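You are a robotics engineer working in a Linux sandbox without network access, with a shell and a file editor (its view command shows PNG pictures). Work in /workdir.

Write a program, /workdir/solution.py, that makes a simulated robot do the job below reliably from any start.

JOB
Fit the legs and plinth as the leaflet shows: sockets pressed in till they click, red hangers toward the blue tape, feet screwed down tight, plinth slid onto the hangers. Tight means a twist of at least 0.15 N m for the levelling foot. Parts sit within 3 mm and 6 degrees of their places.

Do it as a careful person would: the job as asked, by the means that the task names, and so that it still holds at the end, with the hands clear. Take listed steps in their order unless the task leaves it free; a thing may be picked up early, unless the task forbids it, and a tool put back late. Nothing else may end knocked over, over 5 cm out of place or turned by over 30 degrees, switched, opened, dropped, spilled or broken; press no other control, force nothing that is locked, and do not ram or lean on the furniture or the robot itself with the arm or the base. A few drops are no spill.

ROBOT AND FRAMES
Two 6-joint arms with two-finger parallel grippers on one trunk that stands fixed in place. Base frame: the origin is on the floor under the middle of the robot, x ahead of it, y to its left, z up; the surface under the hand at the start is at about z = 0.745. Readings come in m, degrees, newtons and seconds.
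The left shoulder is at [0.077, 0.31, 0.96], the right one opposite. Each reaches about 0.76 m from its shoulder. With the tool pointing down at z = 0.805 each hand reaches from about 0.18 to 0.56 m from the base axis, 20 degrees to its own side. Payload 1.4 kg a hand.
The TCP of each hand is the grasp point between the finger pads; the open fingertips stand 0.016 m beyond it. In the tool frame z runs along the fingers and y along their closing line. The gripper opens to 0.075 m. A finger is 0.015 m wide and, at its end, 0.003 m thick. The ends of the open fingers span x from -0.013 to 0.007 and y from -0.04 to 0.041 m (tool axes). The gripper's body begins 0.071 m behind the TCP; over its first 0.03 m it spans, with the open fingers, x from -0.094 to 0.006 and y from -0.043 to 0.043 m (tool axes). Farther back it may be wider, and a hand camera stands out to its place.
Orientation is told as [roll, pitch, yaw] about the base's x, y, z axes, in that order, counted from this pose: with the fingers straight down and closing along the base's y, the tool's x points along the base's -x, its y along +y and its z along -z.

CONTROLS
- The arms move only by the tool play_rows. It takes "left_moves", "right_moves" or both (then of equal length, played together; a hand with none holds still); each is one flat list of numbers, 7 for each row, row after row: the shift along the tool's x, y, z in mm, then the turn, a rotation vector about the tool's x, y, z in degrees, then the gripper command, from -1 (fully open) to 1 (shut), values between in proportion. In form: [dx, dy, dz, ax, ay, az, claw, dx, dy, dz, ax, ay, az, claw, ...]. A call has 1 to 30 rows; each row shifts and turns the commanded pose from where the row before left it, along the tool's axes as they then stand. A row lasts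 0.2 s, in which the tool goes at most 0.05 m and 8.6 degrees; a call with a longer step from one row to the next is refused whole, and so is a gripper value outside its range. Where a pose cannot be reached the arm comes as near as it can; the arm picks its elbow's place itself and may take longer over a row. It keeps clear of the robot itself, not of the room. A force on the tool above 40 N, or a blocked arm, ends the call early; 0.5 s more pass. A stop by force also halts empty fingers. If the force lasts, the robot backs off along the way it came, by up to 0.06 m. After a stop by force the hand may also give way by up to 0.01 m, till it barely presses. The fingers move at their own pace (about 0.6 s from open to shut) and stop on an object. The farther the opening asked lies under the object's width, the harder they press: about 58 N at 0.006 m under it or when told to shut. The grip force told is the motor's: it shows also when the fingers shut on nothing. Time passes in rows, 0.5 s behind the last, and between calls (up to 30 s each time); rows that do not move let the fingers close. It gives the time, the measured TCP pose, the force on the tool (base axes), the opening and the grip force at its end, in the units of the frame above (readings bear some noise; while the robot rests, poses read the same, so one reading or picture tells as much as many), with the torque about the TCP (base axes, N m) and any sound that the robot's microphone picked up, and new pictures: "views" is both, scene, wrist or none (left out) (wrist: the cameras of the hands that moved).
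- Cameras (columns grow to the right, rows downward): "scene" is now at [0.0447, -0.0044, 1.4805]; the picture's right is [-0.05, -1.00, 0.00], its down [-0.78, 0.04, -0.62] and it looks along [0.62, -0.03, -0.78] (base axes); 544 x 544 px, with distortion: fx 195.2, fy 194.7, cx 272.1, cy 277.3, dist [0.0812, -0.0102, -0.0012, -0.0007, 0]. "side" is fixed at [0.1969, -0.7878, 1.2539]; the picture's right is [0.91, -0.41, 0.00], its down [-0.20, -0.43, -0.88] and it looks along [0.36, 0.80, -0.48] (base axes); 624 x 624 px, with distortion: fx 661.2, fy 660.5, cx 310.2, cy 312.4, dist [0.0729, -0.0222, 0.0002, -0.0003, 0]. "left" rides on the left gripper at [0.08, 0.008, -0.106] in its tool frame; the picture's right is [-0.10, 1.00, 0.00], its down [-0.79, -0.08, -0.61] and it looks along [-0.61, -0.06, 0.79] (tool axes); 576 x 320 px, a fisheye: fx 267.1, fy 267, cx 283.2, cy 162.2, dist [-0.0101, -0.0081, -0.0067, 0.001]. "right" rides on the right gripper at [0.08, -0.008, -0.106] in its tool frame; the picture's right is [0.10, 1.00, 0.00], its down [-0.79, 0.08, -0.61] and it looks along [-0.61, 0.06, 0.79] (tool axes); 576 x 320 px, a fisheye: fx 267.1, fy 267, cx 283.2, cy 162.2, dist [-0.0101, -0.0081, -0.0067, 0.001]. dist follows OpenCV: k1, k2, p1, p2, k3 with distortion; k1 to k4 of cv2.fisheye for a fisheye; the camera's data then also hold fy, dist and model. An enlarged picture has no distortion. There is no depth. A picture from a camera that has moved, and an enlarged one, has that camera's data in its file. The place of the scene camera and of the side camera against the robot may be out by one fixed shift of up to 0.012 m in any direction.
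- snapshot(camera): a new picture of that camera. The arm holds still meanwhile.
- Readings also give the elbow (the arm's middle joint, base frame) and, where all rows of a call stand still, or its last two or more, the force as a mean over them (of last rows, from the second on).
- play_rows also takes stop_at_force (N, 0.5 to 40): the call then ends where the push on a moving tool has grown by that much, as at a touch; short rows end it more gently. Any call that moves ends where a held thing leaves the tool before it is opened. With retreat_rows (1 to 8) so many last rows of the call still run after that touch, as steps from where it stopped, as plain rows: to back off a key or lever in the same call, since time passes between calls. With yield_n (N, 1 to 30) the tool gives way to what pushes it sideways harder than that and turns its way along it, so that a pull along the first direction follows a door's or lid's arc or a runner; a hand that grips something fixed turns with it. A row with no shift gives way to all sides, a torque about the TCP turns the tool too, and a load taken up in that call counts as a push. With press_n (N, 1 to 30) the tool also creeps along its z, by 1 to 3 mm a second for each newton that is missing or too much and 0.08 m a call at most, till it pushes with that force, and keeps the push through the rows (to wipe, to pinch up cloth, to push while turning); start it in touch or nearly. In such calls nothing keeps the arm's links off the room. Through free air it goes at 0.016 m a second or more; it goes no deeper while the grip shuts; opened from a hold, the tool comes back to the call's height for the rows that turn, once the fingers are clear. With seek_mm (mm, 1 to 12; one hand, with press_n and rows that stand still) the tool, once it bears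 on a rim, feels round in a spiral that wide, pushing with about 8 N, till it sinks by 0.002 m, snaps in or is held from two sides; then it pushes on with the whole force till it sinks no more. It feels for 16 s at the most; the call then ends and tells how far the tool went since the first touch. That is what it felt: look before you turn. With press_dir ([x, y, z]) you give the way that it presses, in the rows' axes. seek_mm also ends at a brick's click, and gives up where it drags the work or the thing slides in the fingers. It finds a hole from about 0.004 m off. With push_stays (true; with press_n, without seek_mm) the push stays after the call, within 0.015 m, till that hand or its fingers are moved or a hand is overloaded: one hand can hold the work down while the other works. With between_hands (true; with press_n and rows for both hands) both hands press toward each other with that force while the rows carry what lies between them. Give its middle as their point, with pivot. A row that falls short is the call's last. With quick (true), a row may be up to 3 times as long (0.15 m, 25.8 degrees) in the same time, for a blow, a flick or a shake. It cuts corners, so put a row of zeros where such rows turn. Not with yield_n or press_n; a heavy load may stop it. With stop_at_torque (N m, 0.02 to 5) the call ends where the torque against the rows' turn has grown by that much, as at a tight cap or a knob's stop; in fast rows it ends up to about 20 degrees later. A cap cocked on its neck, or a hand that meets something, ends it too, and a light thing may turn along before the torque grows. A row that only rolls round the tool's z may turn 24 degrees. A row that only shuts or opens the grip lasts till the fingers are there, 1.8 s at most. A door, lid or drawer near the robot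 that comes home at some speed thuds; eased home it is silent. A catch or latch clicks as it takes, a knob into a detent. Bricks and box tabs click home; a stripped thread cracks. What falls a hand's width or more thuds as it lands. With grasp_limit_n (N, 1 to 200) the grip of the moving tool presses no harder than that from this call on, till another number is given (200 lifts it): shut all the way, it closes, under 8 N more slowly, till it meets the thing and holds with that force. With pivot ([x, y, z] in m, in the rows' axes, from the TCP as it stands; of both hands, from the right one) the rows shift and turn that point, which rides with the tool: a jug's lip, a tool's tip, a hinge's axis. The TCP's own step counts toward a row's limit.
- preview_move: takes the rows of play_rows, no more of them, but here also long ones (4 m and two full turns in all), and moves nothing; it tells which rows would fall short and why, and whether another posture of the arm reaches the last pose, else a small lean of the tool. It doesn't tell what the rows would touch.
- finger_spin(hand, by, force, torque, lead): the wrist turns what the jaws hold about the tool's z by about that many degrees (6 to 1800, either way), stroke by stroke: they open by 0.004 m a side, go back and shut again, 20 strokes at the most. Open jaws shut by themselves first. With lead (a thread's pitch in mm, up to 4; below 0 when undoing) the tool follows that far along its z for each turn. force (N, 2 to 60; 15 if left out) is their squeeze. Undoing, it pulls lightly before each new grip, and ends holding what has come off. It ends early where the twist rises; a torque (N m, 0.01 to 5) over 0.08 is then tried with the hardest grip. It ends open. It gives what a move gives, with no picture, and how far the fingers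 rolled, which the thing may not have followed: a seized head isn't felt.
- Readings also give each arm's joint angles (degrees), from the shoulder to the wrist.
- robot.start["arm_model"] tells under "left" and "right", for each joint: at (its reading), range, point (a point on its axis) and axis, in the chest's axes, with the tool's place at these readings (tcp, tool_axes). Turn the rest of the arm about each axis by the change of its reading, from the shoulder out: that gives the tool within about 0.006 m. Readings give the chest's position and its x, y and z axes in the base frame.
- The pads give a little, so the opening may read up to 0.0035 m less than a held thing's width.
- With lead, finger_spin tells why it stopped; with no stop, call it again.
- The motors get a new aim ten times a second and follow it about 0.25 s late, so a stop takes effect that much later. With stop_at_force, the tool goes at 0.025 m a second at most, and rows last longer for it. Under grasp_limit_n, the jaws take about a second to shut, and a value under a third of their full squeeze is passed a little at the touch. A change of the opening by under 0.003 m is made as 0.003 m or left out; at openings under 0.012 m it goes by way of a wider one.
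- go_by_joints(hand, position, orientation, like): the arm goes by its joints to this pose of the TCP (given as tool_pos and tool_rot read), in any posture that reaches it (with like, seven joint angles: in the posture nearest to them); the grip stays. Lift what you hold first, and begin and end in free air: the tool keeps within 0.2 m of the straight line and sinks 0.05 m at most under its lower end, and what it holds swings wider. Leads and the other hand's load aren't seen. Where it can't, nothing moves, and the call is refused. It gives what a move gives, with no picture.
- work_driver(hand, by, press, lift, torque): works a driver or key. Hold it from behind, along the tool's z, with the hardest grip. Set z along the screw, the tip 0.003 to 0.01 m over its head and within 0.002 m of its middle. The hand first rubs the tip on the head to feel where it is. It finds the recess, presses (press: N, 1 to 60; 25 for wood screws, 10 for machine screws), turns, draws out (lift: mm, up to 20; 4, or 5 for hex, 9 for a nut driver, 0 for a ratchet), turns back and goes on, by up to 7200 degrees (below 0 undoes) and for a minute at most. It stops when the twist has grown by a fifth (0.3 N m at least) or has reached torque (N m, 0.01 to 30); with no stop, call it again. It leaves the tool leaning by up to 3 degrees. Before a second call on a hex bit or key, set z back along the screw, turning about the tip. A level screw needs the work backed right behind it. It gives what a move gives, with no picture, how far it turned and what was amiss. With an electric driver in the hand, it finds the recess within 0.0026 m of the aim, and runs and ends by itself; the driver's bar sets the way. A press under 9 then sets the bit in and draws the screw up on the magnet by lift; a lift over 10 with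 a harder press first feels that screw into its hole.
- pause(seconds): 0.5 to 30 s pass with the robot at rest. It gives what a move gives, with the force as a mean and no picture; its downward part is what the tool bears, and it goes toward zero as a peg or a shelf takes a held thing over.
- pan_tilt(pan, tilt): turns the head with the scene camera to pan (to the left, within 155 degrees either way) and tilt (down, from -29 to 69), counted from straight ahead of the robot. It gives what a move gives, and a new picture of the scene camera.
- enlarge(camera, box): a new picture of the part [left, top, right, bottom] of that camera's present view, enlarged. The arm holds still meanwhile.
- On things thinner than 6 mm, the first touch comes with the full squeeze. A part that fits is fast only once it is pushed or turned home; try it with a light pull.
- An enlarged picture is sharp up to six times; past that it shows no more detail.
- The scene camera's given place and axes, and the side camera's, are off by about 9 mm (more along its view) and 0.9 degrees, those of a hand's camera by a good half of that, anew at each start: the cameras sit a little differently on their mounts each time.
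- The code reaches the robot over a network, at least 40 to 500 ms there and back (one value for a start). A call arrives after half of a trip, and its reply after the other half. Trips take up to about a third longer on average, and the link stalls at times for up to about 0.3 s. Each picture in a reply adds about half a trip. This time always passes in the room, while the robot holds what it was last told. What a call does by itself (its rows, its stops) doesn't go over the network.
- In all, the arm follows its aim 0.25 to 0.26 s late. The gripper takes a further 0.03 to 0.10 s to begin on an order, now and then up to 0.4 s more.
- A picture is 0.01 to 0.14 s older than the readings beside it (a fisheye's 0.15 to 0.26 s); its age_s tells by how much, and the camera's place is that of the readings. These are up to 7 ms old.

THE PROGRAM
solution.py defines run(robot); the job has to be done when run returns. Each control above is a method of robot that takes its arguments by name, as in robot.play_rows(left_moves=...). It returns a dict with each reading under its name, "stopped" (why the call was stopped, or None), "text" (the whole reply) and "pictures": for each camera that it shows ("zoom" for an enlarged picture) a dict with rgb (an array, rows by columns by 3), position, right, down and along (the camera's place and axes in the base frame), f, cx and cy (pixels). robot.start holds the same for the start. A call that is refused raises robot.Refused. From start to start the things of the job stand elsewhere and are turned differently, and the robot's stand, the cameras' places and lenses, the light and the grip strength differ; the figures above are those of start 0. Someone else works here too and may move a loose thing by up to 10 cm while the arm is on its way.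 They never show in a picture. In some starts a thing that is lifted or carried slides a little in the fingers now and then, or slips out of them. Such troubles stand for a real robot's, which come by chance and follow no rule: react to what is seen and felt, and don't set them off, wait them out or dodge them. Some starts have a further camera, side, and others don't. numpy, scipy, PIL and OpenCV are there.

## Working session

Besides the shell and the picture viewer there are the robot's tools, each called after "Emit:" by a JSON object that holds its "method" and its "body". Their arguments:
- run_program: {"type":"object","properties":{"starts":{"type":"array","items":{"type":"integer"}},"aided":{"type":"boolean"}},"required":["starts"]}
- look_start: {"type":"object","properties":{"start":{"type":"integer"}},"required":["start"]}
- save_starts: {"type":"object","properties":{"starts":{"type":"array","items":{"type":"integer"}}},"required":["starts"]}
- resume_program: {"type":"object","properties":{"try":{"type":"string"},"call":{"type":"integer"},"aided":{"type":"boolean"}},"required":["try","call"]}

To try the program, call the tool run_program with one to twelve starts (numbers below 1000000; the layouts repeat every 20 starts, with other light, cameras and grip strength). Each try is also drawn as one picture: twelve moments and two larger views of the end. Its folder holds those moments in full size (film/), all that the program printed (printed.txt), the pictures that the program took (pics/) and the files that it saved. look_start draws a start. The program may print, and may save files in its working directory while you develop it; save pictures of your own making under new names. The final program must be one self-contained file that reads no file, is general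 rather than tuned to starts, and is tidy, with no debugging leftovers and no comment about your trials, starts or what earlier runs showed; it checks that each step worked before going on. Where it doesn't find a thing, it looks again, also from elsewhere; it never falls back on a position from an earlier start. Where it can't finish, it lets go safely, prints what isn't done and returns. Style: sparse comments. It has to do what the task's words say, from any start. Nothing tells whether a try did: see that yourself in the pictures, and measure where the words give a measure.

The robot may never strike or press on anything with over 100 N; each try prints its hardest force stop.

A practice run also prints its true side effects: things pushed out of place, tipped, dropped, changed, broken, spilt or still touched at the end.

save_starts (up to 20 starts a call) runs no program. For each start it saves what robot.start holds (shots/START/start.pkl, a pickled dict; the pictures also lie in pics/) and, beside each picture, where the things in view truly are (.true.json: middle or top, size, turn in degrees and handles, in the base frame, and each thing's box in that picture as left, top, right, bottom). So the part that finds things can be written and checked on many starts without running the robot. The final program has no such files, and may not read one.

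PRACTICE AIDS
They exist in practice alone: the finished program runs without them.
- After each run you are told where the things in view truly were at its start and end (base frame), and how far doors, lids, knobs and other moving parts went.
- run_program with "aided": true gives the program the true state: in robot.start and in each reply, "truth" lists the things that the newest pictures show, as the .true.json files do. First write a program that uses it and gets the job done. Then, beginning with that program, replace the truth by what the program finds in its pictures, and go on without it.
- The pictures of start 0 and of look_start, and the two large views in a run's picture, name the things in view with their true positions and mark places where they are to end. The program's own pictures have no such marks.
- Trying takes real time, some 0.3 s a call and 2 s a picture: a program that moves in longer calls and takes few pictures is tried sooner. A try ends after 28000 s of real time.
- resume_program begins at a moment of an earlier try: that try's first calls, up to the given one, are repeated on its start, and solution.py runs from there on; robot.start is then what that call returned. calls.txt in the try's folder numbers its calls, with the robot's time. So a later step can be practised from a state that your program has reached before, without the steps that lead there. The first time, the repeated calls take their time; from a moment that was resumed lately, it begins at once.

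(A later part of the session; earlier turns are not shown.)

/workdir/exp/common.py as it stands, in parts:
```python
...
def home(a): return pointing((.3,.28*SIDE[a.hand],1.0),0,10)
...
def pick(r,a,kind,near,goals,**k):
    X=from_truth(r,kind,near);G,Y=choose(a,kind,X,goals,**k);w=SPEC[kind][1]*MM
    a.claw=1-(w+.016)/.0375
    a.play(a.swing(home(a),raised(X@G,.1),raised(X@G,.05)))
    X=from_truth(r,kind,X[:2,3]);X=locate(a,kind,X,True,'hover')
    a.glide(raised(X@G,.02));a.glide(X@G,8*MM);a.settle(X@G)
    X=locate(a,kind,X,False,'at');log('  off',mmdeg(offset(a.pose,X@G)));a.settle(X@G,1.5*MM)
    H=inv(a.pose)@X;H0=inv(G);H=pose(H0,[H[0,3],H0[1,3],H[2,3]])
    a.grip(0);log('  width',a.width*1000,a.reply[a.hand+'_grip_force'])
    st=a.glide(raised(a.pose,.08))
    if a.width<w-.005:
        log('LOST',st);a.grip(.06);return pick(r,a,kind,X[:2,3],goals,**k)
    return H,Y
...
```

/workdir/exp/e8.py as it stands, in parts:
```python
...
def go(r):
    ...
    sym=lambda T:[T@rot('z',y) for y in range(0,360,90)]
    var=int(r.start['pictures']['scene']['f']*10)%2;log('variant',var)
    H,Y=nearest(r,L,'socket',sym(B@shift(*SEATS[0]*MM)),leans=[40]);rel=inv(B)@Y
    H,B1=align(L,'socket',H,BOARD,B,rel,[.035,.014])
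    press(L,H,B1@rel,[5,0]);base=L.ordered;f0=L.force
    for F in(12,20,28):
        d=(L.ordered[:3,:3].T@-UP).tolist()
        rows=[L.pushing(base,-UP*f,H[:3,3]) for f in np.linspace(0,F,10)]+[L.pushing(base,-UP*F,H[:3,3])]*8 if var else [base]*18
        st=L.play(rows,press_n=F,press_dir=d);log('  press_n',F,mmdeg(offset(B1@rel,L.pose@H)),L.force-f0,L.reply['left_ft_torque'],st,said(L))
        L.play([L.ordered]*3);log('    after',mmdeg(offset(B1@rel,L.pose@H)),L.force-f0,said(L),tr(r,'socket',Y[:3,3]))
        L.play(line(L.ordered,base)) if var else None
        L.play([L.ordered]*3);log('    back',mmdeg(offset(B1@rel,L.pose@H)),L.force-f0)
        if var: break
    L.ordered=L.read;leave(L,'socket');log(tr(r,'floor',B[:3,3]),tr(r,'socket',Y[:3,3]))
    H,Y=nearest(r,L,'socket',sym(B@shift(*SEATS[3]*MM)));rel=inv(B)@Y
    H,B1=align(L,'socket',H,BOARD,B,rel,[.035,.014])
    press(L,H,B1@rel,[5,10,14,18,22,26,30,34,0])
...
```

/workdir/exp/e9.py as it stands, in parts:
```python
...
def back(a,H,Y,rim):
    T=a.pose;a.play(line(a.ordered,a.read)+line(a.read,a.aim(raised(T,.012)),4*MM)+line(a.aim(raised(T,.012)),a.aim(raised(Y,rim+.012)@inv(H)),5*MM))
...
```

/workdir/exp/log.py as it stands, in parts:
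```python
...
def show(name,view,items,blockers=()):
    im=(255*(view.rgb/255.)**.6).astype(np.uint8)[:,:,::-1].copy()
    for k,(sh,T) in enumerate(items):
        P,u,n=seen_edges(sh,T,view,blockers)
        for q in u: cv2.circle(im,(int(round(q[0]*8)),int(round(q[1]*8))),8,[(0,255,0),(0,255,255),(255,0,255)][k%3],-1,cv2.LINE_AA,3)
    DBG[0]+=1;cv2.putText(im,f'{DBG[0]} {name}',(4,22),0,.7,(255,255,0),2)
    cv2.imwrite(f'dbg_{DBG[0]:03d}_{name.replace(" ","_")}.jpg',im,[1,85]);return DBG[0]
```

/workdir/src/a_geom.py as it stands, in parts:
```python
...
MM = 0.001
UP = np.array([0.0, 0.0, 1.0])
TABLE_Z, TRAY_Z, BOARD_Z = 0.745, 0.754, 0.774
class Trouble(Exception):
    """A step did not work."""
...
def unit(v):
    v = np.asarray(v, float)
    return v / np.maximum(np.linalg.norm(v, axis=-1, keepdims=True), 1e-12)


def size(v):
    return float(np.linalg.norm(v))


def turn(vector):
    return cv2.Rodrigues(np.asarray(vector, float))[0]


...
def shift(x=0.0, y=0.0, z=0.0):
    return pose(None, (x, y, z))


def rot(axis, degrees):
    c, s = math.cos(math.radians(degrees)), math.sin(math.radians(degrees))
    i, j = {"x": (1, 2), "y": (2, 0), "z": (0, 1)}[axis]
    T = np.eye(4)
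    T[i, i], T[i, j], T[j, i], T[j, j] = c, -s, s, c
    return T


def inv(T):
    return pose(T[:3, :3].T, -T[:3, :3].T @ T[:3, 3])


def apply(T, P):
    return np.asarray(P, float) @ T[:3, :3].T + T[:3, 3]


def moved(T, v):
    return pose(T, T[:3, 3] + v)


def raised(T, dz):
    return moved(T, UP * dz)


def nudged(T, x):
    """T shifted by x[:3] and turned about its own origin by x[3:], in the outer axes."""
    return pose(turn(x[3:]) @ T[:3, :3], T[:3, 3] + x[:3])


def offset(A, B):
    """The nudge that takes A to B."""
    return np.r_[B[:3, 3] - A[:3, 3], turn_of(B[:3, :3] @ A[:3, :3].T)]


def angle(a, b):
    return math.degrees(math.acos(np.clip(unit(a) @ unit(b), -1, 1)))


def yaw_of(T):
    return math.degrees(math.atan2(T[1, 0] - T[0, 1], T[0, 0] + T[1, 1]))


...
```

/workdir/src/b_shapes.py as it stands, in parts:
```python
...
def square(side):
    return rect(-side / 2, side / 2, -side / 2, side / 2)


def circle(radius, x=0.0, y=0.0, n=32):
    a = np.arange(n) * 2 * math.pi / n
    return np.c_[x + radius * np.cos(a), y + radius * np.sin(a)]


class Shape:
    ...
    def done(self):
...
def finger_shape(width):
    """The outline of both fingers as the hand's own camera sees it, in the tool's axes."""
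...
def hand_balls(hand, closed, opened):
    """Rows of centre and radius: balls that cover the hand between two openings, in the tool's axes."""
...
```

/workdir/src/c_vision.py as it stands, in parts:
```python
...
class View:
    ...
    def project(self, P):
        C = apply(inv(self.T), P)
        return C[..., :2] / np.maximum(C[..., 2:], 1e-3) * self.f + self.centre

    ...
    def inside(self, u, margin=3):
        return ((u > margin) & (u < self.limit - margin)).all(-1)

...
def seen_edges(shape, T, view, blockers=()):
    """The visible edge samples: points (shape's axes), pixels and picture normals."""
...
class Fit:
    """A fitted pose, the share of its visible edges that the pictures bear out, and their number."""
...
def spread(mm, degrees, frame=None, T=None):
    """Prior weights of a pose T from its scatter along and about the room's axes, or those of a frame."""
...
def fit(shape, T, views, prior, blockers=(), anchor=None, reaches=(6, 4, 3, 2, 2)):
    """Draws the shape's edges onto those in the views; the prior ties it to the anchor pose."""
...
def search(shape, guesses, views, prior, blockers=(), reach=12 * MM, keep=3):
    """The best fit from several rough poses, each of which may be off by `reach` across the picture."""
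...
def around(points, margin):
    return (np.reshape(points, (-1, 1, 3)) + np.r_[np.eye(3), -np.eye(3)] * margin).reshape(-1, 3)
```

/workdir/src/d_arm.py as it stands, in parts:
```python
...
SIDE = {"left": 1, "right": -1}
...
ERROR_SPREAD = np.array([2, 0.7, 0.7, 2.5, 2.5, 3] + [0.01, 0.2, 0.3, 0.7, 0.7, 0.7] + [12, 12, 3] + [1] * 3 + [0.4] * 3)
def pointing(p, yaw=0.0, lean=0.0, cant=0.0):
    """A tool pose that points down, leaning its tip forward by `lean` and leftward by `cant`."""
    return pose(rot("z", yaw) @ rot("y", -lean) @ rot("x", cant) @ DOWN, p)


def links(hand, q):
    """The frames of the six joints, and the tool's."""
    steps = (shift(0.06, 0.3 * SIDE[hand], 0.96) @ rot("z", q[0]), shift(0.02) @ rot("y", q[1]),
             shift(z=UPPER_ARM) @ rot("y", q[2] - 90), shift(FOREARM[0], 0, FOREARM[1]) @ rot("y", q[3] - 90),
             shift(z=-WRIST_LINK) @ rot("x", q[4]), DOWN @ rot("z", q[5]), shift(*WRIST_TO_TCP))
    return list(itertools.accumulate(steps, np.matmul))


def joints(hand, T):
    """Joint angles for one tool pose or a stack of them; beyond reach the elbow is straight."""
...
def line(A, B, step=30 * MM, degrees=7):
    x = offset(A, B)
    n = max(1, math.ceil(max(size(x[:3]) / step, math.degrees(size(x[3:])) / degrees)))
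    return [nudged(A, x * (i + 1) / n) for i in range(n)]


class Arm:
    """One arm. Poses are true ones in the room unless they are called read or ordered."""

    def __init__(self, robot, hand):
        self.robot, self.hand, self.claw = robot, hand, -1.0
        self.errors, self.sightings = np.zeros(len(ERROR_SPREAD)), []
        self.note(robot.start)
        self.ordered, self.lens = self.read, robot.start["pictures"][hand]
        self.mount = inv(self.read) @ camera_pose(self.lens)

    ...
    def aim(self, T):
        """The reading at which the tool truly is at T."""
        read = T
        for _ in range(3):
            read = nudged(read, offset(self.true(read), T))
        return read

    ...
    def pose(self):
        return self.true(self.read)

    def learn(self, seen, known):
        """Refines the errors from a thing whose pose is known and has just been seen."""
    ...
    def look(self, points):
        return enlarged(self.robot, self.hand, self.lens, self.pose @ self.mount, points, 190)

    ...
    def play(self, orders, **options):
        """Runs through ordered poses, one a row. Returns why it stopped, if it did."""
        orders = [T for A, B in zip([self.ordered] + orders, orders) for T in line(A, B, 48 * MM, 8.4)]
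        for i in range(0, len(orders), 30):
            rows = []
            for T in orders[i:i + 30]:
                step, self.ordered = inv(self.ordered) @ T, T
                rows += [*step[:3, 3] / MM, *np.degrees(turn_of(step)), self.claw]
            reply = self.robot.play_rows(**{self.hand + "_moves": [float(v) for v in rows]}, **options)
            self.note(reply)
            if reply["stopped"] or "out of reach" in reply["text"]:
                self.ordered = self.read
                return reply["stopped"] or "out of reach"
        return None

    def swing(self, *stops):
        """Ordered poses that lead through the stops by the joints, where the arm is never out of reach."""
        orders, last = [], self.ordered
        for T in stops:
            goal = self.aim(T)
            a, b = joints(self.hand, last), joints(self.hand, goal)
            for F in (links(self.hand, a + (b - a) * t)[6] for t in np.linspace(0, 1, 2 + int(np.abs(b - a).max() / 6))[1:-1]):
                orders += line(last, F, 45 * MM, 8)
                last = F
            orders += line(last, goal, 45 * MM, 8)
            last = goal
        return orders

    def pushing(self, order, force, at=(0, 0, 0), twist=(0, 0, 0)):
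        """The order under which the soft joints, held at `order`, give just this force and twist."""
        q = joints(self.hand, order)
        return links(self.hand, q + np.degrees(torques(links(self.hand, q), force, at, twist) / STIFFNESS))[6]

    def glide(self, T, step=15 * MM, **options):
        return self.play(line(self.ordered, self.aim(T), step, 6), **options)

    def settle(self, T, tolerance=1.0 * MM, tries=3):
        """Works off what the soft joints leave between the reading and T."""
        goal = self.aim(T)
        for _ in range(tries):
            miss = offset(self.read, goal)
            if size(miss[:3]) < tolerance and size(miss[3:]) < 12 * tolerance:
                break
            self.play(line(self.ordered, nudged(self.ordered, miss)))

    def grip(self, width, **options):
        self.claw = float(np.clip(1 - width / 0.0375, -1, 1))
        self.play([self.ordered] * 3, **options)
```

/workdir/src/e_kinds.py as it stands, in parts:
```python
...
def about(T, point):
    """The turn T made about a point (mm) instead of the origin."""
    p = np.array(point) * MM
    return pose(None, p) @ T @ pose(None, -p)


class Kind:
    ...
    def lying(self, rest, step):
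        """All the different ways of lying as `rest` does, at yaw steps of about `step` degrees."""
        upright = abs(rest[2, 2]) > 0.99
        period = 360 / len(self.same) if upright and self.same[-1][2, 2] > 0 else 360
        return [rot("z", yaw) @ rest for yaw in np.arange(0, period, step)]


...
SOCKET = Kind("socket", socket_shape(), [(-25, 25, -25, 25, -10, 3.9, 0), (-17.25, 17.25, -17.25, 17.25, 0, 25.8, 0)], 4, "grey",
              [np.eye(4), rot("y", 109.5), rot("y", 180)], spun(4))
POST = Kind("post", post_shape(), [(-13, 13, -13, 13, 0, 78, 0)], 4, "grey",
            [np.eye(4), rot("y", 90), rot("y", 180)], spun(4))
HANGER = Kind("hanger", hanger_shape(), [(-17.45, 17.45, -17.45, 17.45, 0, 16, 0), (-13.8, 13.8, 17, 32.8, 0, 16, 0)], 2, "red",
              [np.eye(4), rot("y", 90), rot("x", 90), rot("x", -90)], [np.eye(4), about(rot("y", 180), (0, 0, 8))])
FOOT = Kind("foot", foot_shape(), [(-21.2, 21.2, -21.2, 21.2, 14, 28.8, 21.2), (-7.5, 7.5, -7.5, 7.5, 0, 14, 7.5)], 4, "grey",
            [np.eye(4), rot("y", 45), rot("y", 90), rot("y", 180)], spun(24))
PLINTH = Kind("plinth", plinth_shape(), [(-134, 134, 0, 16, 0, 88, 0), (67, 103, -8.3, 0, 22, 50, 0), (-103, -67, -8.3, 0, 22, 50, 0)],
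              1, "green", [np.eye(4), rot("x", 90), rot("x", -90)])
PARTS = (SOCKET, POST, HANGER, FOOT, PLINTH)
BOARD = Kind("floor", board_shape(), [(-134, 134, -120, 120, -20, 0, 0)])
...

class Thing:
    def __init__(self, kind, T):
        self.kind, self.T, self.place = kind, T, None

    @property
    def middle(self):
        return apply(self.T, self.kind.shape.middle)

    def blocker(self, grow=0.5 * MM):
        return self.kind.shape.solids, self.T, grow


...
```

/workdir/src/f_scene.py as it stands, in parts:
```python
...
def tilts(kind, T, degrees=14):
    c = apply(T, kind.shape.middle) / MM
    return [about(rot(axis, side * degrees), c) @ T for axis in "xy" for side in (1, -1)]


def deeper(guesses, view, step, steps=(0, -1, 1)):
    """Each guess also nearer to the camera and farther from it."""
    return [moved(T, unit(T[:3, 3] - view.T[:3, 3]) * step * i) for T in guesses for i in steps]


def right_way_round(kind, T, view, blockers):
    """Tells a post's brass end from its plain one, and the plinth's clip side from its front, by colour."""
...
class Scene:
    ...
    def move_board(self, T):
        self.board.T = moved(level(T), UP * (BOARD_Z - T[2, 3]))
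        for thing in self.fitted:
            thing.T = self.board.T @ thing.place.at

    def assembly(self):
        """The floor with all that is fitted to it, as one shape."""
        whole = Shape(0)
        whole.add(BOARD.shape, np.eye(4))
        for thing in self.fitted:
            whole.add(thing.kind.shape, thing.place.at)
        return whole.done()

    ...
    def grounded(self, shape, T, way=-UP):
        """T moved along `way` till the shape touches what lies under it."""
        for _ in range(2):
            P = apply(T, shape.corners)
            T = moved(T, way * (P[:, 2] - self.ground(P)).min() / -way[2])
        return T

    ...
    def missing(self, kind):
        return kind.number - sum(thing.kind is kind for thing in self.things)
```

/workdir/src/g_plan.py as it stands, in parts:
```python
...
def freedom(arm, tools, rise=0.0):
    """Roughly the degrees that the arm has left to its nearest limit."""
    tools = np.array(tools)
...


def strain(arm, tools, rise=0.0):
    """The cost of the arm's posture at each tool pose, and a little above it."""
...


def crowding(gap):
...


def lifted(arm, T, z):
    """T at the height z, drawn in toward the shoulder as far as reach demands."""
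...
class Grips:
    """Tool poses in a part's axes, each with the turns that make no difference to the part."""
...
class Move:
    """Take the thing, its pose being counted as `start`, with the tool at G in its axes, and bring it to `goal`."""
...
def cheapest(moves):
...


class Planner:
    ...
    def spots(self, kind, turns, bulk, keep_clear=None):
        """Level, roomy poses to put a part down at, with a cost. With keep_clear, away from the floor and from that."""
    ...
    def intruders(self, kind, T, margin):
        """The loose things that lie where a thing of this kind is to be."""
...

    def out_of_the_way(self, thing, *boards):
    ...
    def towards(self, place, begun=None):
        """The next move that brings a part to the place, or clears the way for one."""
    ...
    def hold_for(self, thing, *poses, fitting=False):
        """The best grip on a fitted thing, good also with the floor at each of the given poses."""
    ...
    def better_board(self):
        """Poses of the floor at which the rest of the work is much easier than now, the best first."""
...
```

```bash
cd /workdir && cat > src/h_hands.py <<'E'


# ---------------------------------------------------------------- looking, taking and putting down

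def viewpoint(target, distance, yaw, lean, cant):
    """The tool pose at which the hand's camera has the target just beside the fingers."""
    T = pointing((0, 0, 0), yaw, lean, cant)
    return moved(T, target - apply(T, np.array([0.08, 0, -0.106]) + distance * np.array([-0.37, 0, 0.93])))


def backed(tool, distance):
    """The tool drawn up from a part, with no shift along the fingers' closing line."""
    return moved(tool, unit(UP - tool[:3, 1] * tool[2, 1]) * distance)


def standoff(thing, tool):
    """How far the tool has to rise for its fingertips to be clear of the thing."""
    tips = apply(tool, [[7 * MM, 0, 16 * MM], [-4 * MM, 0, 16 * MM]])[:, 2].min()
    return max(35 * MM, apply(thing.T, thing.kind.shape.corners)[:, 2].max() - tips + 14 * MM)


class Hands:
    """One arm works at a time, while the other waits beside the robot."""

    def __init__(self, robot):
        self.scene = Scene(robot)
        self.arms = [Arm(robot, hand) for hand in SIDE]
        self.plan = Planner(self.scene, self.arms)
        self.arm = self.held = self.H = self.held_width = None

    def go(self, orders, **options):
        stop = self.arm.play(orders, **options)
        if self.held and self.arm.width < self.held_width - 6 * MM:
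            self.held = None
            raise Trouble("the part has slipped out")
        if stop and stop != "out of reach":
            raise Trouble(stop)

    def glide(self, T, step=15 * MM):
        self.go(line(self.arm.ordered, self.arm.aim(T), step, 6))

    def outline(self):
        """Balls round the hand and what it holds."""
        balls = hand_balls(self.arm.hand, self.arm.width, max(self.arm.width, 0.0375 * (1 - self.arm.claw)))
        if self.held:
            P = apply(self.H, self.held.kind.shape.points[::5])
            balls = np.r_[balls, np.c_[P, np.zeros(len(P))]]
        return balls

    def travel(self, goal):
        arm = self.arm
        for _ in range(3):
            up, over = self.plan.way(arm, arm.pose, goal, self.outline(), self.plan.bulk(self.held))
            start = arm.aim(up)
            self.go(line(arm.ordered, start, 25 * MM) + arm.swing(start, arm.aim(over)) + line(arm.aim(over), arm.aim(goal), 20 * MM))
            miss = offset(arm.pose, goal)
            if size(miss[:3]) < 20 * MM and size(miss[3:]) < 0.15:
                return
        raise Trouble("the arm cannot get there")

    def park(self, arm):
        side = SIDE[arm.hand]
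        if arm is self.arm:
            self.travel(pointing((0.27, 0.33 * side, 1.0), 10 * side, 5))
        arm.play(arm.swing(arm.ordered, pointing((0.1, 0.53 * side, 0.98), 80 * side)))
        self.arm = None

    def use(self, arm):
        if arm is not self.arm:
            if self.arm:
                self.park(self.arm)
            arm.play(arm.swing(arm.ordered, pointing((0.27, 0.33 * SIDE[arm.hand], 1.0), 10 * SIDE[arm.hand], 5)))
            self.arm = arm

    def survey(self):
        if self.arm:
            self.park(self.arm)
        self.scene.survey()
        dbg_scene(self.scene)  #DBG

    def calibrate(self, arm):
        """Finds how the hand's camera sits, from the fingers, and how the arm is bent, from views of the floor."""
        self.use(arm)
        side, board, bulk = SIDE[arm.hand], self.scene.board.T, self.plan.bulk()
        arm.errors, arm.sightings = np.zeros(len(ERROR_SPREAD)), []
        for i, (yaw, lean, dx, dy) in enumerate(((35, 20, -0.05, 0.06), (-85, 15, -0.05, 0), (-25, 38, 0.03, -0.03), (-30, 5, -0.08, 0.05))):
            changes = np.array(list(itertools.product((0, 0.04, 0.08), (0, -15, 15, 30), (0, -10, 10, 20), (0, -15, 15, -30, 30))))
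            tools = np.array([viewpoint(board[:3, 3] + [dx, dy * side, 0], 0.25 + d, (yaw + y) * side, lean + a, c)
                              for d, y, a, c in changes])
            cost = np.abs(changes) @ [30, 0.05, 0.1, 0.05] + np.maximum(0, 12 - freedom(arm, tools))
            cost[bulk.room(tools, self.outline(), 0.03) < 0.028] += 50
            self.travel(tools[cost.argmin()])
            if i == 0:
                view = arm.look(around(apply(arm.pose, list(itertools.product([0], (-0.042, 0.042), (0.016, -0.02)))), 0.012))
                view.T = arm.mount
                guesses = deeper([np.eye(4)], view, 3 * MM, range(-9, 10))
                found = search(finger_shape(arm.width), guesses, [view], spread(10, 0.3), (), 16 * MM, 5)
                dbg("fingers", view, finger_shape(arm.width), np.eye(4), found)  #DBG
                arm.mount = inv(found.T) @ arm.mount
            view = arm.look(around(apply(board, BOARD.shape.corners), 0.03))
            guesses = deeper([board @ rot("z", yaw) for yaw in (0, -3, 3, -6, 6)], view, 8 * MM)
            found = search(BOARD.shape, guesses, [view], spread(20, 4), self.blockers(self.scene.loose), 0.03, 4)
            dbg("calibrate", view, BOARD.shape, board, found)  #DBG
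            if found.good(0.7):
                arm.learn(found.T, board)
        log("errors", arm.errors)  #DBG
        self.park(arm)

    def blockers(self, things):
        near = [thing.blocker() for thing in things if thing is not self.held and size(thing.middle - self.arm.pose[:3, 3]) < 0.3]
        held = [(self.held.kind.shape.solids, self.arm.pose @ self.H, 1.5 * MM)] if self.held else []
        return [self.arm.blocker()] + held + near

    def locate(self, thing):
        """Finds a loose part from the hand, and its neighbours with it."""
        scene, kind, T = self.scene, thing.kind, thing.T
        view = self.arm.look(around(apply(T, kind.shape.corners), 0.045))
        blockers = self.blockers([other for other in scene.loose + scene.fitted if other is not thing]) + [scene.leaflet.blocker()]
        prior = spread(6, 5)
        spins = (0, -2, 2) if kind is PLINTH else (0, -10, 10)
        guesses = [about(rot("z", spin), thing.middle / MM) @ T for spin in spins] + tilts(kind, T, 9)
        found = search(kind.shape, guesses, [view], prior, blockers, 14 * MM, 5)
        if not found.good(0.82):
            turns = [R for rest in kind.rests + LEANING for R in kind.lying(rest, 15)]
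            guesses = [scene.grounded(kind.shape, moved(R, thing.middle - apply(R, kind.shape.middle))) for R in turns]
            found = max(found, search(kind.shape, guesses, [view], prior, blockers, 22 * MM, 12), key=lambda f: f.support * f.good())
        dbg("locate " + kind.name, view, kind.shape, T, found, blockers)  #DBG
        if not found.good(0.7, 40):
            raise Trouble(f"the {kind.name} is not where it was")
        thing.T = nearest_alike(kind, right_way_round(kind, found.T, view, blockers), T)
        for other in scene.loose:
            if other is not thing and view.inside(view.project(other.middle)):
                blockers = self.blockers([t for t in scene.loose + scene.fitted if t is not other])
                seen = search(other.kind.shape, [other.T] + tilts(other.kind, other.T, 9), [view], prior, blockers, 8 * MM)
                if seen.good(0.85, 60):
                    other.T = seen.T

    def take(self, move, force=200):
        """Lowers the open hand round a part that it has just seen, and grips."""
        arm, thing = self.arm, move.thing
        tool = thing.T @ move.G
        self.glide(backed(tool, standoff(thing, tool) - 10 * MM))
        arm.settle(backed(tool, standoff(thing, tool) - 10 * MM), 2 * MM, 1)
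        self.go(line(arm.ordered, nudged(arm.ordered, offset(arm.pose, tool)), 10 * MM))
        arm.settle(tool, 1.2 * MM, 2)
        miss = inv(arm.pose) @ tool
        arm.grip(0, grasp_limit_n=force)
        log("  take", mmdeg(offset(np.eye(4), miss)), "width", arm.width / MM, move.width / MM)  #DBG
        if not -5 * MM < arm.width - move.width < 3 * MM or size(miss[:3, 3]) > 8 * MM:
            self.open(thing, move.width)
            raise Trouble(f"the {thing.kind.name} is not in the fingers")
        self.held, self.held_width = thing, arm.width
        self.H = moved(inv(move.G), miss[:3, 3] * [1, 0, 1])

    def hover(self, move):
        self.use(move.arm)
        self.arm.claw = opening(move.width + PLAY)
        tool = move.thing.T @ move.G
        hover = backed(tool, standoff(move.thing, tool))
        self.travel(lifted(self.arm, hover, hover[2, 3]))

    def fetch(self, move):
        """Picks up the part. Returns False if it lies so differently that the move has to be planned anew."""
        thing = move.thing
        thing.T = move.start
        self.hover(move)
        self.locate(thing)
        change = offset(move.start @ move.G, thing.T @ move.G)
        balls, bulk = hand_balls(move.arm.hand, move.width, move.width + PLAY), self.plan.bulk(thing)
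        if size(change[:3]) > 12 * MM or size(change[3:]) > 0.2 or freedom(self.arm, thing.T @ move.G) < 2:
            return False
        if bulk.room(thing.T @ move.G, balls) < -2 * MM:
            return False
        self.take(move)
        tool = self.arm.pose
        self.glide(lifted(self.arm, backed(tool, 0.03), tool[2, 3] + 0.03), 10 * MM)
        return True

    def in_hand(self, view):
        """Measures how the held part lies between the pads."""
        arm, shape = self.arm, self.held.kind.shape
        T, blockers = arm.pose @ self.H, [arm.blocker()]
        prior = spread([3, 0.7, 3], [0.7, 4, 0.7], arm.pose, T)
        found = search(shape, [T], [view], prior, blockers, 4 * MM)
        if not found.good(0.78):
            guesses = [arm.pose @ shift(z=dz * MM) @ about(rot("y", tilt), PAD[:3, 3] / MM) @ self.H
                       for tilt in range(-30, 31, 6) for dz in (-6, 0, 6)]
            found = max(found, search(shape, guesses, [view], prior, blockers, 12 * MM, 8), key=lambda f: f.merit)
        dbg("in hand", view, shape, T, found, blockers)  #DBG
        if found.good(0.6):
            self.H = inv(arm.pose) @ found.T

    def held_corners(self):
        return around(apply(self.arm.pose @ self.H, self.held.kind.shape.corners), 0.012)

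    def open(self, thing, width):
        """Lets go where the arm stands, with no push left in it, and draws back."""
        arm = self.arm
        arm.play(line(arm.ordered, arm.read, 10 * MM))
        self.held = None
        arm.grip(width + PLAY)
        tool = arm.pose
        clear = backed(tool, standoff(thing, tool))
        self.go(line(arm.ordered, arm.aim(backed(tool, 0.02)), 8 * MM) + line(arm.aim(backed(tool, 0.02)), arm.aim(lifted(arm, clear, clear[2, 3]))))

    def put_down(self, T):
        arm, thing = self.arm, self.held
        above = raised(T, 0.03) @ inv(self.H)
        self.travel(lifted(arm, above, above[2, 3]))
        self.in_hand(arm.look(self.held_corners()))
        tool = T @ inv(self.H)
        if freedom(arm, tool) < 0 or self.plan.bulk(thing).room(tool, hand_balls(arm.hand, arm.width, arm.width)) < -4 * MM:
            tool = arm.pose
            T = self.scene.grounded(thing.kind.shape, tool @ self.H)
            tool = T @ inv(self.H)
        self.glide(raised(tool, 7 * MM), 10 * MM)
        arm.settle(raised(tool, 7 * MM), 1.5 * MM, 2)
        down = raised(arm.ordered, -10 * MM)
        self.go(line(arm.ordered, down, 2.5 * MM) + [arm.pushing(down, -UP * 2, self.H[:3, 3])] * 2)
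        log("  put down", mmdeg(offset(T, arm.pose @ self.H)))  #DBG
        thing.T = raised(arm.pose @ self.H, T[2, 3] - (arm.pose @ self.H)[2, 3])
        self.open(thing, self.held_width + 1 * MM)

    def set_aside(self):
        """Puts the held part down on a free spot, the right way up if that can be done."""
        thing, arm, bulk = self.held, self.arm, self.plan.bulk(self.held)
        kind, best = thing.kind, (np.inf, None)
        grips = Grips(kind, [arm], [(inv(self.H), arm.width, 0)])
        for rests in (kind.rests[:1], kind.rests):
            for T, cost in self.plan.spots(kind, [R for rest in rests for R in kind.lying(rest, 30)], bulk):
                rate = grips.rate(T, bulk).ravel()
                best = min(best, (rate.min() + cost, T @ kind.same[rate.argmin()]), key=lambda b: b[0])
            if best[0] < np.inf:
                return self.put_down(best[1])
        self.put_down(self.scene.grounded(kind.shape, arm.pose @ self.H))
E
cat > src/i_job.py <<'E'


# ---------------------------------------------------------------- the job

# To start a part by one corner: that corner's distance from the axis and height (mm), the tilt, and how far it is set in (mm).
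CORNERS = {SOCKET: (24, -10, 7, 2.2), POST: (18.4, 0, 10, 6), HANGER: (18.8, 0, 10, -5), FOOT: (7.5, 0, 10, 3)}


class Job(Hands):
    def see_board(self, view, B, wide):
        scene = self.scene
        shape, blockers = scene.assembly(), self.blockers(scene.loose)
        found = Fit(B) if wide else search(shape, [B], [view], spread(2, 0.4), blockers, 4 * MM)
        if not found.good(0.8):
            guesses = deeper([B @ rot("z", yaw) for yaw in (0, -2, 2, -5, 5)], view, 6 * MM)
            found = max(found, search(shape, guesses, [view], spread(6, [1, 1, 3]), blockers, 16 * MM, 5), key=lambda f: f.merit)
        dbg("floor", view, shape, B, found, blockers)  #DBG
        if not found.good(0.65):
            raise Trouble("the floor is not where it was")
        scene.move_board(found.T)
        return found.T

    def see_fitted(self, view, B, place, lifts=(0,)):
        """Fits the part at a place; it may stand higher by one of the lifts (mm), and lean a little."""
        others = [(p.kind.shape.solids, B @ p.at, 0.3 * MM) for p in self.scene.places if p.thing and p is not place]
        blockers = self.blockers(self.scene.loose) + others + [(BOARD.shape.solids, B, -1 * MM)]
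        guesses = [raised(B @ place.at, lift * MM) for lift in lifts]
        loose = 2.5 if place.kind is POST else 1.5
        found = search(place.kind.shape, guesses, [view], spread([1, 1, 1 + (len(lifts) > 1)], loose), blockers, 2.5 * MM, 4)
        dbg("fitted " + place.kind.name, view, place.kind.shape, B @ place.T, found, blockers)  #DBG
        return found

    def look_at(self, place, B, wide):
        seat = B @ place.T
        points = [around(seat[:3, 3] + UP * np.array([[-seat[2, 3] + BOARD_Z], [TOUCH[place.kind]]]), 0.13 if wide else 0.055),
                  around(apply(seat, place.kind.shape.corners), 0.015)]
        return self.arm.look(np.concatenate(points + ([self.held_corners()] if self.held else [])))

    def line_up(self, place, first):
        """Brings the held part just over its place by sight, and returns the pose in which it will be seated."""
        arm, B = self.arm, self.scene.board.T
        seat = B @ place.T
        for gap in (0.028, 0.012) if first else (0.012,):
            tool = raised(seat, TOUCH[place.kind] + gap) @ inv(self.H)
            if gap > 0.02:
                self.travel(lifted(arm, tool, tool[2, 3]))
            else:
                if freedom(arm, tool) < 0 or angle(tool[:3, 2], -UP) > 70:
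                    raise Trouble("the part has turned in the fingers")
                self.glide(tool, 6 * MM)
                arm.settle(tool, 1 * MM, 2)
            view = self.look_at(place, B, gap > 0.02)
            self.in_hand(view)
            B = self.see_board(view, B, gap > 0.02)
            seat = B @ place.T
            if place.base:
                found = self.see_fitted(view, B, place.base)
                if not found.good(0.6, 20):
                    raise Trouble(f"the {place.base.kind.name} is not in its place")
                seat = found.T @ inv(place.base.T) @ place.T
        return seat

    def height(self, seat):
        return (inv(seat) @ self.arm.pose @ self.H)[2, 3]

    def bearing(self, start):
        """Settles at the start of a fit. Returns what makes an order from a part's pose and a force on a point of it."""
        arm, G = self.arm, inv(self.H)
        self.glide(raised(start, 6 * MM) @ G, 8 * MM)
        self.glide(start @ G, 4 * MM)
        arm.settle(start @ G, 0.8 * MM)
        bias = offset(arm.aim(start @ G), arm.ordered) / 2
        return lambda T, force, at=(0, 0, 0): arm.pushing(nudged(arm.aim(T @ G), bias), force, apply(self.H, at))

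    def start_by_corner(self, kind, seat, attempt):
        """Dips one corner in with the part tilted, draws it against the sides, and sets the part upright."""
        radius, low, tilt, inset = CORNERS[kind]

        def at(d, degrees, share, depth):
            corner = (d * radius + UP * low) * MM
            return (seat @ pose(turn(np.cross(UP, d) * math.radians(degrees)), corner - d * inset * share * MM + UP * (TOUCH[kind] - depth * MM))
                    @ pose(None, -corner))

        ways = [unit([x, y, 0]) for x, y in square(2)]
        tools = np.array([at(d, tilt, 1, -4) @ inv(self.H) for d in ways])
        cost = strain(self.arm, tools) + crowding(self.plan.bulk(self.held).room(tools, hand_balls(self.arm.hand, *[self.arm.width] * 2)) + 2 * MM)
        order = np.argsort(cost)
        d = ways[order[attempt % max(1, np.sum(cost < cost.min() + 8))]]
        corner, side = (d * radius + UP * low) * MM, seat[:3, :3] @ d * np.sign(inset) * 2.5
        bear = self.bearing(at(d, tilt, 1, -4))
        rows = [bear(at(d, tilt, 1, depth), -UP * force, corner) for depth, force in ((-2, 0), (0, 0.5), (1.5, 1.5), (2, 2.5), (2, 2.5))]
        rows += [bear(at(d, tilt, 1 - t, 2), -UP * 2.5 + side * t, corner) for t in (0.25, 0.5, 0.75, 1, 1, 1)]
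        rows += [bear(at(d, degrees, 0, 2), -UP * 4 + side, corner) for degrees in np.linspace(tilt, -1, 10)]
        rows += [bear(at(d, 0, 0, 2 + i * 0.4) @ rot("z", 1.2 * math.sin(i * 1.3)), -UP * 4 + side * (1 - i / 14), corner * (1 - i / 14))
                 for i in range(15)]
        self.go(rows)
        log("  corner", seat[:3, :3] @ d, cost, "depth", (TOUCH[kind] - self.height(seat)) / MM, mmdeg(offset(seat, self.arm.pose @ self.H)))  #DBG
        return bear

    def start_plinth(self, seat, attempt):
        """Lays the plinth against the hangers, and slides it to and fro on them till the clips drop on."""
        def at(x, y, depth):
            return seat @ shift(x * MM, y * MM, TOUCH[PLINTH] - depth * MM)

        bear, against, middle = self.bearing(at(0, 2, -5)), -seat[:3, 1] * 1.5, (0, 0, 30 * MM)
        rows = [bear(at(0, 2 - 3.5 * t, -5 + 2 * t), against * t, middle) for t in (0.25, 0.5, 0.75, 1, 1)]
        rows += [bear(at(0, -1.5, depth), against - UP * force, middle) for depth, force in ((-1, 0.5), (1, 1.5), (3, 2.5), (4, 3), (5, 3))]
        self.go(rows)
        for span in (3, 5, 8):
            log("  plinth", (TOUCH[PLINTH] - self.height(seat)) / MM, mmdeg(offset(seat, self.arm.pose @ self.H)))  #DBG
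            if self.height(seat) < TOUCH[PLINTH] - 4 * MM:
                break
            self.go([bear(at(span * math.sin(a) * (-1)**attempt, -1, 5) @ rot("y", 0.7 * math.sin(3 * a)), against * math.cos(a / 2)**2 - UP * 3, middle)
                     for a in np.linspace(0, 2 * math.pi, 25)])
        return bear

    def slide_home(self, seat, bear, force):
        """Works the part down to its seat with small wriggles."""
        spin = 0.3 if self.held.kind is PLINTH else 1.0
        heights = np.r_[np.arange(self.height(seat), -2 * MM, -2.5 * MM), [-2 * MM] * 6]
        self.go([bear(raised(seat, z) @ rot("z", spin * math.sin(i * 1.3)) @ rot("xy"[i // 4 % 2], 0.6 * math.sin(i * 1.57)), -UP * force)
                 for i, z in enumerate(heights)] + [bear(seat, -UP * force)])
        log("  slid", mmdeg(offset(seat, self.arm.pose @ self.H)))  #DBG

    def press_home(self, seat, bear):
        """Presses harder and harder till the socket clicks. Returns whether it did."""
        arm, last, clicked = self.arm, 4, False
        for force in (14, 22, 30, 38):
            stop = arm.play([bear(seat, -UP * f) for f in np.linspace(last, force, 4)] + [bear(seat, -UP * force)] * 2)
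            last, clicked = force, bool(arm.reply.get("heard"))
            log("  press", force, mmdeg(offset(seat, arm.pose @ self.H)), arm.force, stop, arm.reply.get("heard"))  #DBG
            if clicked or stop:
                break
        arm.play(line(arm.ordered, bear(seat, -UP * 2), 10 * MM, 3))
        return clicked

    def fit_held(self, place):
        arm, kind, thing = self.arm, place.kind, self.held
        for attempt in range(5):
            seat = self.line_up(place, attempt == 0)
            bear = self.start_plinth(seat, attempt) if kind is PLINTH else self.start_by_corner(kind, seat, attempt)
            if self.started(place, seat):
                break
            self.go(line(arm.ordered, arm.read) + line(arm.read, arm.aim(raised(arm.pose, 0.014)), 4 * MM))
        else:
            raise Trouble(f"the {kind.name} does not go in")
        self.scene.loose.remove(thing)
        place.thing, thing.place, place.at = thing, place, raised(place.T, self.height(seat))
        self.push_home(place, seat, bear)

    def started(self, place, seat):
        """Whether the held part has got in, by the depth that it has reached or else by sight."""
        depth = TOUCH[place.kind] - self.height(seat)
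        if depth > 6 * MM:
            return True
        B = self.scene.board.T
        view = self.look_at(place, B, False)
        self.in_hand(view)
        B = self.see_board(view, B, False)
        seen = self.see_fitted(view, B, place.base).T @ inv(place.base.T) @ place.T if place.base else B @ place.T
        x, y, z = (inv(seen) @ self.arm.pose @ self.H)[:3, 3]
        log("  started?", x / MM, y / MM, (TOUCH[place.kind] - z) / MM)  #DBG
        return z < TOUCH[place.kind] - 2 * MM and math.hypot(x, y) < 2.5 * MM

    def push_home(self, place, seat, bear):
        clicked = False
        if place.kind is SOCKET:
            clicked = self.press_home(seat, bear)
        elif place.kind is FOOT:
            spins = [s for s in range(0, 120, 6) if freedom(self.arm, raised(seat, 0.01) @ rot("z", -s) @ inv(self.H)) > 3]
            tools = [raised(seat, 0.01) @ rot("z", -s) @ inv(self.H) for s in spins]
            room = self.plan.bulk(self.held).room(tools, hand_balls(self.arm.hand, self.arm.width, self.arm.width + PLAY))
            good = np.cumprod((room > 3 * MM) & (np.array(spins) == 6 * np.arange(len(spins))))
            self.go([bear(raised(seat, 0.008) @ rot("z", -s), -UP * 3) for s in spins[:max(1, good.sum())]])
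            log("  first turn", good.sum() * 6, mmdeg(offset(seat, self.arm.pose @ self.H)), self.arm.reply.get("heard"))  #DBG
        else:
            self.slide_home(seat, bear, 4)
        place.at = raised(place.T, max(0, self.height(seat)))
        place.thing.T = self.scene.board.T @ place.at
        self.open(place.thing, self.held_width + 1 * MM)
        self.inspect(place, clicked)

    def inspect(self, place, clicked=False):
        """Looks at a part that has been let go at its place, and notes where it is and whether it is home."""
        B = self.scene.board.T
        view = self.look_at(place, B, False)
        thing, place.thing = place.thing, None
        try:
            B = self.see_board(view, B, False)
        finally:
            place.thing = thing
        high = (place.at[2, 3] - place.T[2, 3]) / MM
        found = self.see_fitted(view, B, place, [z - high for z in {0, high, *range(2, int(high) + 8, 3)}])
        miss = offset(B @ place.T, found.T)
        lean = angle(found.T[:3, 2], B[:3, 2])
        log("  inspect", place.kind.name, mmdeg(miss), clicked)  #DBG
        if not found.good(0.6, 20) or size(miss[:2]) > 6 * MM:
            place.thing, place.at, thing.place = None, place.T, None
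            raise Trouble(f"the {place.kind.name} has not stayed in its place")
        place.at = raised(place.T, miss[2])
        self.scene.move_board(B)
        if place.kind is not FOOT:
            place.done = miss[2] < (2.5 if clicked else 0.8 if place.kind is SOCKET else 1.5) * MM and lean < 4
            place.at = place.T if place.done else place.at
        return found.T

    def regrip(self, move):
        """Takes hold of a part that is at its place."""
        place = move.thing.place
        self.hover(move)
        B = self.scene.board.T
        view = self.look_at(place, B, True)
        move.thing.T = self.see_fitted(view, self.see_board(view, B, True), place).T
        self.take(move)
        return move.thing.T

    def finish(self, place):
        """Pushes again on a part that is in but not home."""
        move = self.plan.hold_for(place.thing, fitting=True)
        if move.cost == np.inf:
            raise Trouble(f"the {place.kind.name} cannot be gripped where it is")
        seat = self.regrip(move) @ inv(place.at) @ place.T
        arm, G = self.arm, inv(self.H)
        self.push_home(place, seat, lambda T, force: arm.pushing(arm.aim(T @ G), force, self.H[:3, 3]))

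    def screw(self, place):
        """Turns a foot down stroke by stroke, with a grip so light that it slips before the thread can strip."""
        foot, tight = place.thing, 0
        arm, G, span = self.plan.stroke(foot)
        if not span:
            raise Trouble("the foot cannot be turned where it is")
        foot.T = pose(None, foot.T[:3, 3])
        self.hover(Move(0, arm, foot, G=G, width=CONTACTS[FOOT][0][2] * MM))
        for stroke in range(30):
            B = self.scene.board.T
            view = self.look_at(place, B, stroke == 0)
            B = self.see_board(view, B, stroke == 0)
            found = self.see_fitted(view, B, place, (0, -1.5, -3, 2))
            if not found.good(0.5, 20):
                raise Trouble("the foot is not on its post")
            place.at = raised(place.T, (inv(B @ place.T) @ found.T)[2, 3])
            T = pose(rot("z", 0), found.T[:3, 3])
            self.glide(T @ G, 10 * MM)
            arm.settle(T @ G, 1.5 * MM, 2)
            arm.grip(0, grasp_limit_n=10)
            before = np.array(arm.reply[arm.hand + "_ft_torque"])
            rows = [arm.pushing(arm.aim(T @ rot("z", -s) @ G), -UP * 2, inv(G)[:3, 3]) for s in np.linspace(0, span, 1 + span // 7)]
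            start = arm.read
            stop = arm.play(rows, stop_at_torque=0.2)
            turned = -math.degrees(offset(start, arm.read)[5])
            log("  stroke", stroke, "gap", (place.at[2, 3] - place.T[2, 3]) / MM, "turned", turned, stop, arm.reply.get("heard"), "w", arm.width / MM, arm.reply[arm.hand + "_grip_force"], "torque", np.array(arm.reply[arm.hand + "_ft_torque"]) - before, "yaw", yaw_of(B))  #DBG
            tight = tight + 1 if stop and turned < 40 and place.at[2, 3] - place.T[2, 3] < 4 * MM else 0
            arm.play(line(arm.ordered, arm.read, 10 * MM))
            arm.grip(CONTACTS[FOOT][0][2] * MM + PLAY, grasp_limit_n=200)
            if tight >= 2:
                place.done = True
                break
            self.go([arm.aim(T @ rot("z", -s) @ G) for s in np.linspace(turned, 0, 2 + int(abs(turned) / 8))])
        self.scene.move_board(self.scene.board.T)
        self.open(foot, CONTACTS[FOOT][0][2] * MM)

    def carry_out(self, move, place=None):
        log("MOVE", move.arm.hand, move.thing.kind.name, move.cost, move.last, move.start[:3, 3], move.goal[:3, 3], angle((move.start @ move.G)[:3, 2], -UP), angle((move.goal @ move.G)[:3, 2], -UP))  #DBG
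        if self.fetch(move):
            if move.last:
                self.fit_held(place)
            else:
                self.put_down(move.goal)

    def shift_board(self):
        """Draws the floor by a fitted part to where the rest of the work is within easy reach, if it is not now."""
        scene, plan = self.scene, self.plan
        for B in plan.better_board():
            move = cheapest(plan.hold_for(thing, B) for thing in scene.fitted if thing.place.done and thing.kind in (SOCKET, POST))
            way = line(scene.board.T, B, 20 * MM)
            blocking = {thing for T in [scene.board.T] + way for thing in plan.intruders(BOARD, T, 12 * MM)}
            clearing = [plan.out_of_the_way(thing, *way) for thing in blocking]
            if move.cost == np.inf or any(m.cost == np.inf for m in clearing):
                continue
            if clearing:
                self.carry_out(cheapest(clearing))
                return True
            log("DRAG", move.arm.hand, mmdeg(offset(scene.board.T, B)))  #DBG
            arm, start = move.arm, scene.board.T
            self.regrip(move)
            grasped = inv(scene.board.T) @ arm.pose
            self.go([arm.aim(T @ grasped) for T in line(scene.board.T, B, 5 * MM, 1.5)])
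            arm.settle(B @ grasped, 4 * MM, 2)
            scene.move_board(arm.pose @ inv(grasped))
            log("  dragged", mmdeg(offset(B, scene.board.T)), arm.force)  #DBG
            self.open(move.thing, move.width)
            self.survey()
            return True
        return False

    def next_place(self):
        """Near sockets go in first, so that the floor can be drawn by them; of the other parts the far ones."""
        for kind in PARTS:
            todo = [place for place in self.scene.places if place.kind is kind and not place.done]
            if todo:
                return min(todo, key=lambda p: (self.scene.board.T @ p.T)[0, 3] * (1 if kind is SOCKET else -1) - bool(p.thing))
        return None

    def step(self, place, begun):
        if place.thing:
            return self.screw(place) if place.kind is FOOT else self.finish(place)
        if len(self.scene.fitted) >= 2 and self.shift_board():
            return None
        move = self.plan.towards(place, begun)
        if move.cost == np.inf:
            raise Trouble(f"no {place.kind.name} can be brought to its place")
        self.carry_out(move, place)
        return move.thing

    def let_go(self):
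        """After trouble: leaves the held part where it is safe, and takes the hand away."""
        if self.held and not self.held.place:
            arm = self.arm
            self.go(line(arm.ordered, arm.read) + line(arm.read, arm.aim(lifted(arm, arm.pose, arm.pose[2, 3] + 0.03)), 8 * MM))
            self.set_aside()
        elif self.held:
            self.open(self.held, self.held_width + 1 * MM)
        elif self.arm:
            self.arm.grip(self.arm.width + PLAY, grasp_limit_n=200)
            self.arm.play(line(self.arm.ordered, self.arm.aim(lifted(self.arm, self.arm.pose, self.arm.pose[2, 3] + 0.05))))

    def prepare(self):
        for arm in self.arms:
            self.park(arm)
        self.survey()
        for _ in range(3):
            before = self.scene.board.T
            for arm in self.arms:
                self.calibrate(arm)
            self.survey()
            if size(offset(before, self.scene.board.T) * [1, 1, 1, 0.1, 0.1, 0.1]) < 3 * MM:
                return

    def work(self):
        self.prepare()
        begun, troubles, steps = None, 0, 0
        while troubles < 14 and steps < 120:
            place = self.next_place()
            if place is None:
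                break
            steps += 1
            try:
                begun = self.step(place, begun)
            except Trouble as trouble:
                log("TROUBLE", trouble)  #DBG
                troubles += 1
                self.let_go()
                self.survey()
        self.survey()


def run(robot):
    job = Job(robot)
    job.work()
E
python3 - <<'E'
s=open('/workdir/src/d_arm.py').read()
a=s.index('    def swing(');b=s.index('    def pushing(')
s=s[:a]+'''    def swing(self, start, goal):
        """Ordered poses that lead from one to another by the joints, where the arm is never out of reach."""
        a, b = joints(self.hand, start), joints(self.hand, goal)
        stops = [links(self.hand, a + (b - a) * t)[6] for t in np.linspace(0, 1, 2 + int(np.abs(b - a).max() / 7.5))[1:-1]]
        return stops + [goal]

'''+s[b:]
a=s.index('    def glide(');b=s.index('    def settle(')
s=s[:a]+s[b:]
s=s.replace('''        self.claw = float(np.clip(1 - width / 0.0375, -1, 1))
''','''        self.claw = opening(width)
''')
s=s.replace('''class Arm:''','''def opening(width):
    return float(np.clip(1 - width / 0.0375, -1, 1))


class Arm:''')
open('/workdir/src/d_arm.py','w').write(s)
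s=open('/workdir/src/e_kinds.py').read()
s=s.replace('''class Thing:''','''def nearest_alike(kind, T, like):
    """Of the poses that are all one to the part at T, that nearest to `like`."""
    if kind is FOOT:
        axis = np.cross(like[:3, 2], T[:3, 2])
        return pose(turn(unit(axis) * math.radians(angle(like[:3, 2], T[:3, 2]))) @ like[:3, :3], T[:3, 3])
    return max(T @ kind.same, key=lambda F: np.trace(F[:3, :3] @ like[:3, :3].T))


class Thing:''')
open('/workdir/src/e_kinds.py','w').write(s)
E
cat > exp/dev.py <<'E'


import pickle, traceback, time
np.set_printoptions(precision=2, suppress=True, linewidth=250)
LOG=open('log.txt','w');DBG=[0];CUR={}
def log(*a):
    r=CUR.get('r');print(f"[{len(r.rec)-1} {r.clock:.0f}]" if r else '',*[np.round(x,3 if np.abs(x).max()<1.001 and np.ndim(x) else 2) if isinstance(x,(np.ndarray,float)) else x for x in a],file=LOG,flush=True)
def mmdeg(x): return x*np.r_[[1000]*3,[57.3]*3]
def _draw(name,view,items,blockers=()):
    im=(255*(view.rgb/255.)**.6).astype(np.uint8)[:,:,::-1].copy()
    for sh,T in items:
        P,u,n=seen_edges(sh,T,view,blockers)
        for q in u: cv2.circle(im,(int(round(q[0]*8)),int(round(q[1]*8))),8,(0,255,0),-1,cv2.LINE_AA,3)
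    DBG[0]+=1;cv2.putText(im,f'{DBG[0]} {name}',(4,22),0,.7,(255,255,0),2)
    cv2.imwrite(f'dbg_{DBG[0]:03d}_{name.replace(" ","_")}.jpg',im,[1,85]);return DBG[0]
def dbg(name,view,shape,T,found,blockers=()):
    log(f'    #{_draw(name,view,[(shape,found.T)],blockers)}',name,f'{found.support:.2f}/{found.count}',np.round(mmdeg(offset(T,found.T)),1))
def dbg_scene(s):
    log(f'    #{_draw("scene",s.view,[(t.kind.shape,t.T) for t in s.things])} SURVEY board',s.board.T[:2,3],yaw_of(s.board.T),s.board_fit.support,'missing',[s.missing(k) for k in PARTS],[(t.kind.name,t.info[0],round(float(t.info[2]),2)) for t in s.loose if t.info[2]<.76])
class Recorder:
    def __init__(s, robot):
        s._r, s.start, s.Refused, s.rec, s.clock = robot, robot.start, robot.Refused, [], 0
        s._keep('start', {}, robot.start)
    def _keep(s, name, k, r):
        s.clock=r.get('clock',s.clock)
        s.rec.append(dict(call=name, args=k, **{a: (v if a != 'pictures' else {c: {x: y for x, y in p.items() if x != 'rgb'} for c, p in v.items()}) for a, v in r.items()}))
        if r.get('heard') or r.get('stopped'): log('      !',name,r.get('heard'),r.get('stopped'))
        if 'out of reach' in r.get('text',''): log('      !',[l[:170] for l in r['text'].split('\n') if 'out of reach' in l])
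        if s.clock>LIMIT: raise SystemError('time')
    def __getattr__(s, name):
        def f(**k):
            r = getattr(s._r, name)(**k); s._keep(name, k, r)
            return r
        return f
    def save(s): pickle.dump(s.rec, open('rec.pkl', 'wb'))
LIMIT=2500
_run=run
def run(robot):
    r=CUR['r']=Recorder(robot);t0=time.time()
    try: _run(r)
    except Exception: log(traceback.format_exc())
    finally: log('END real',time.time()-t0,'cpu',time.process_time());r.save()
E
```

```text
(no output)
```

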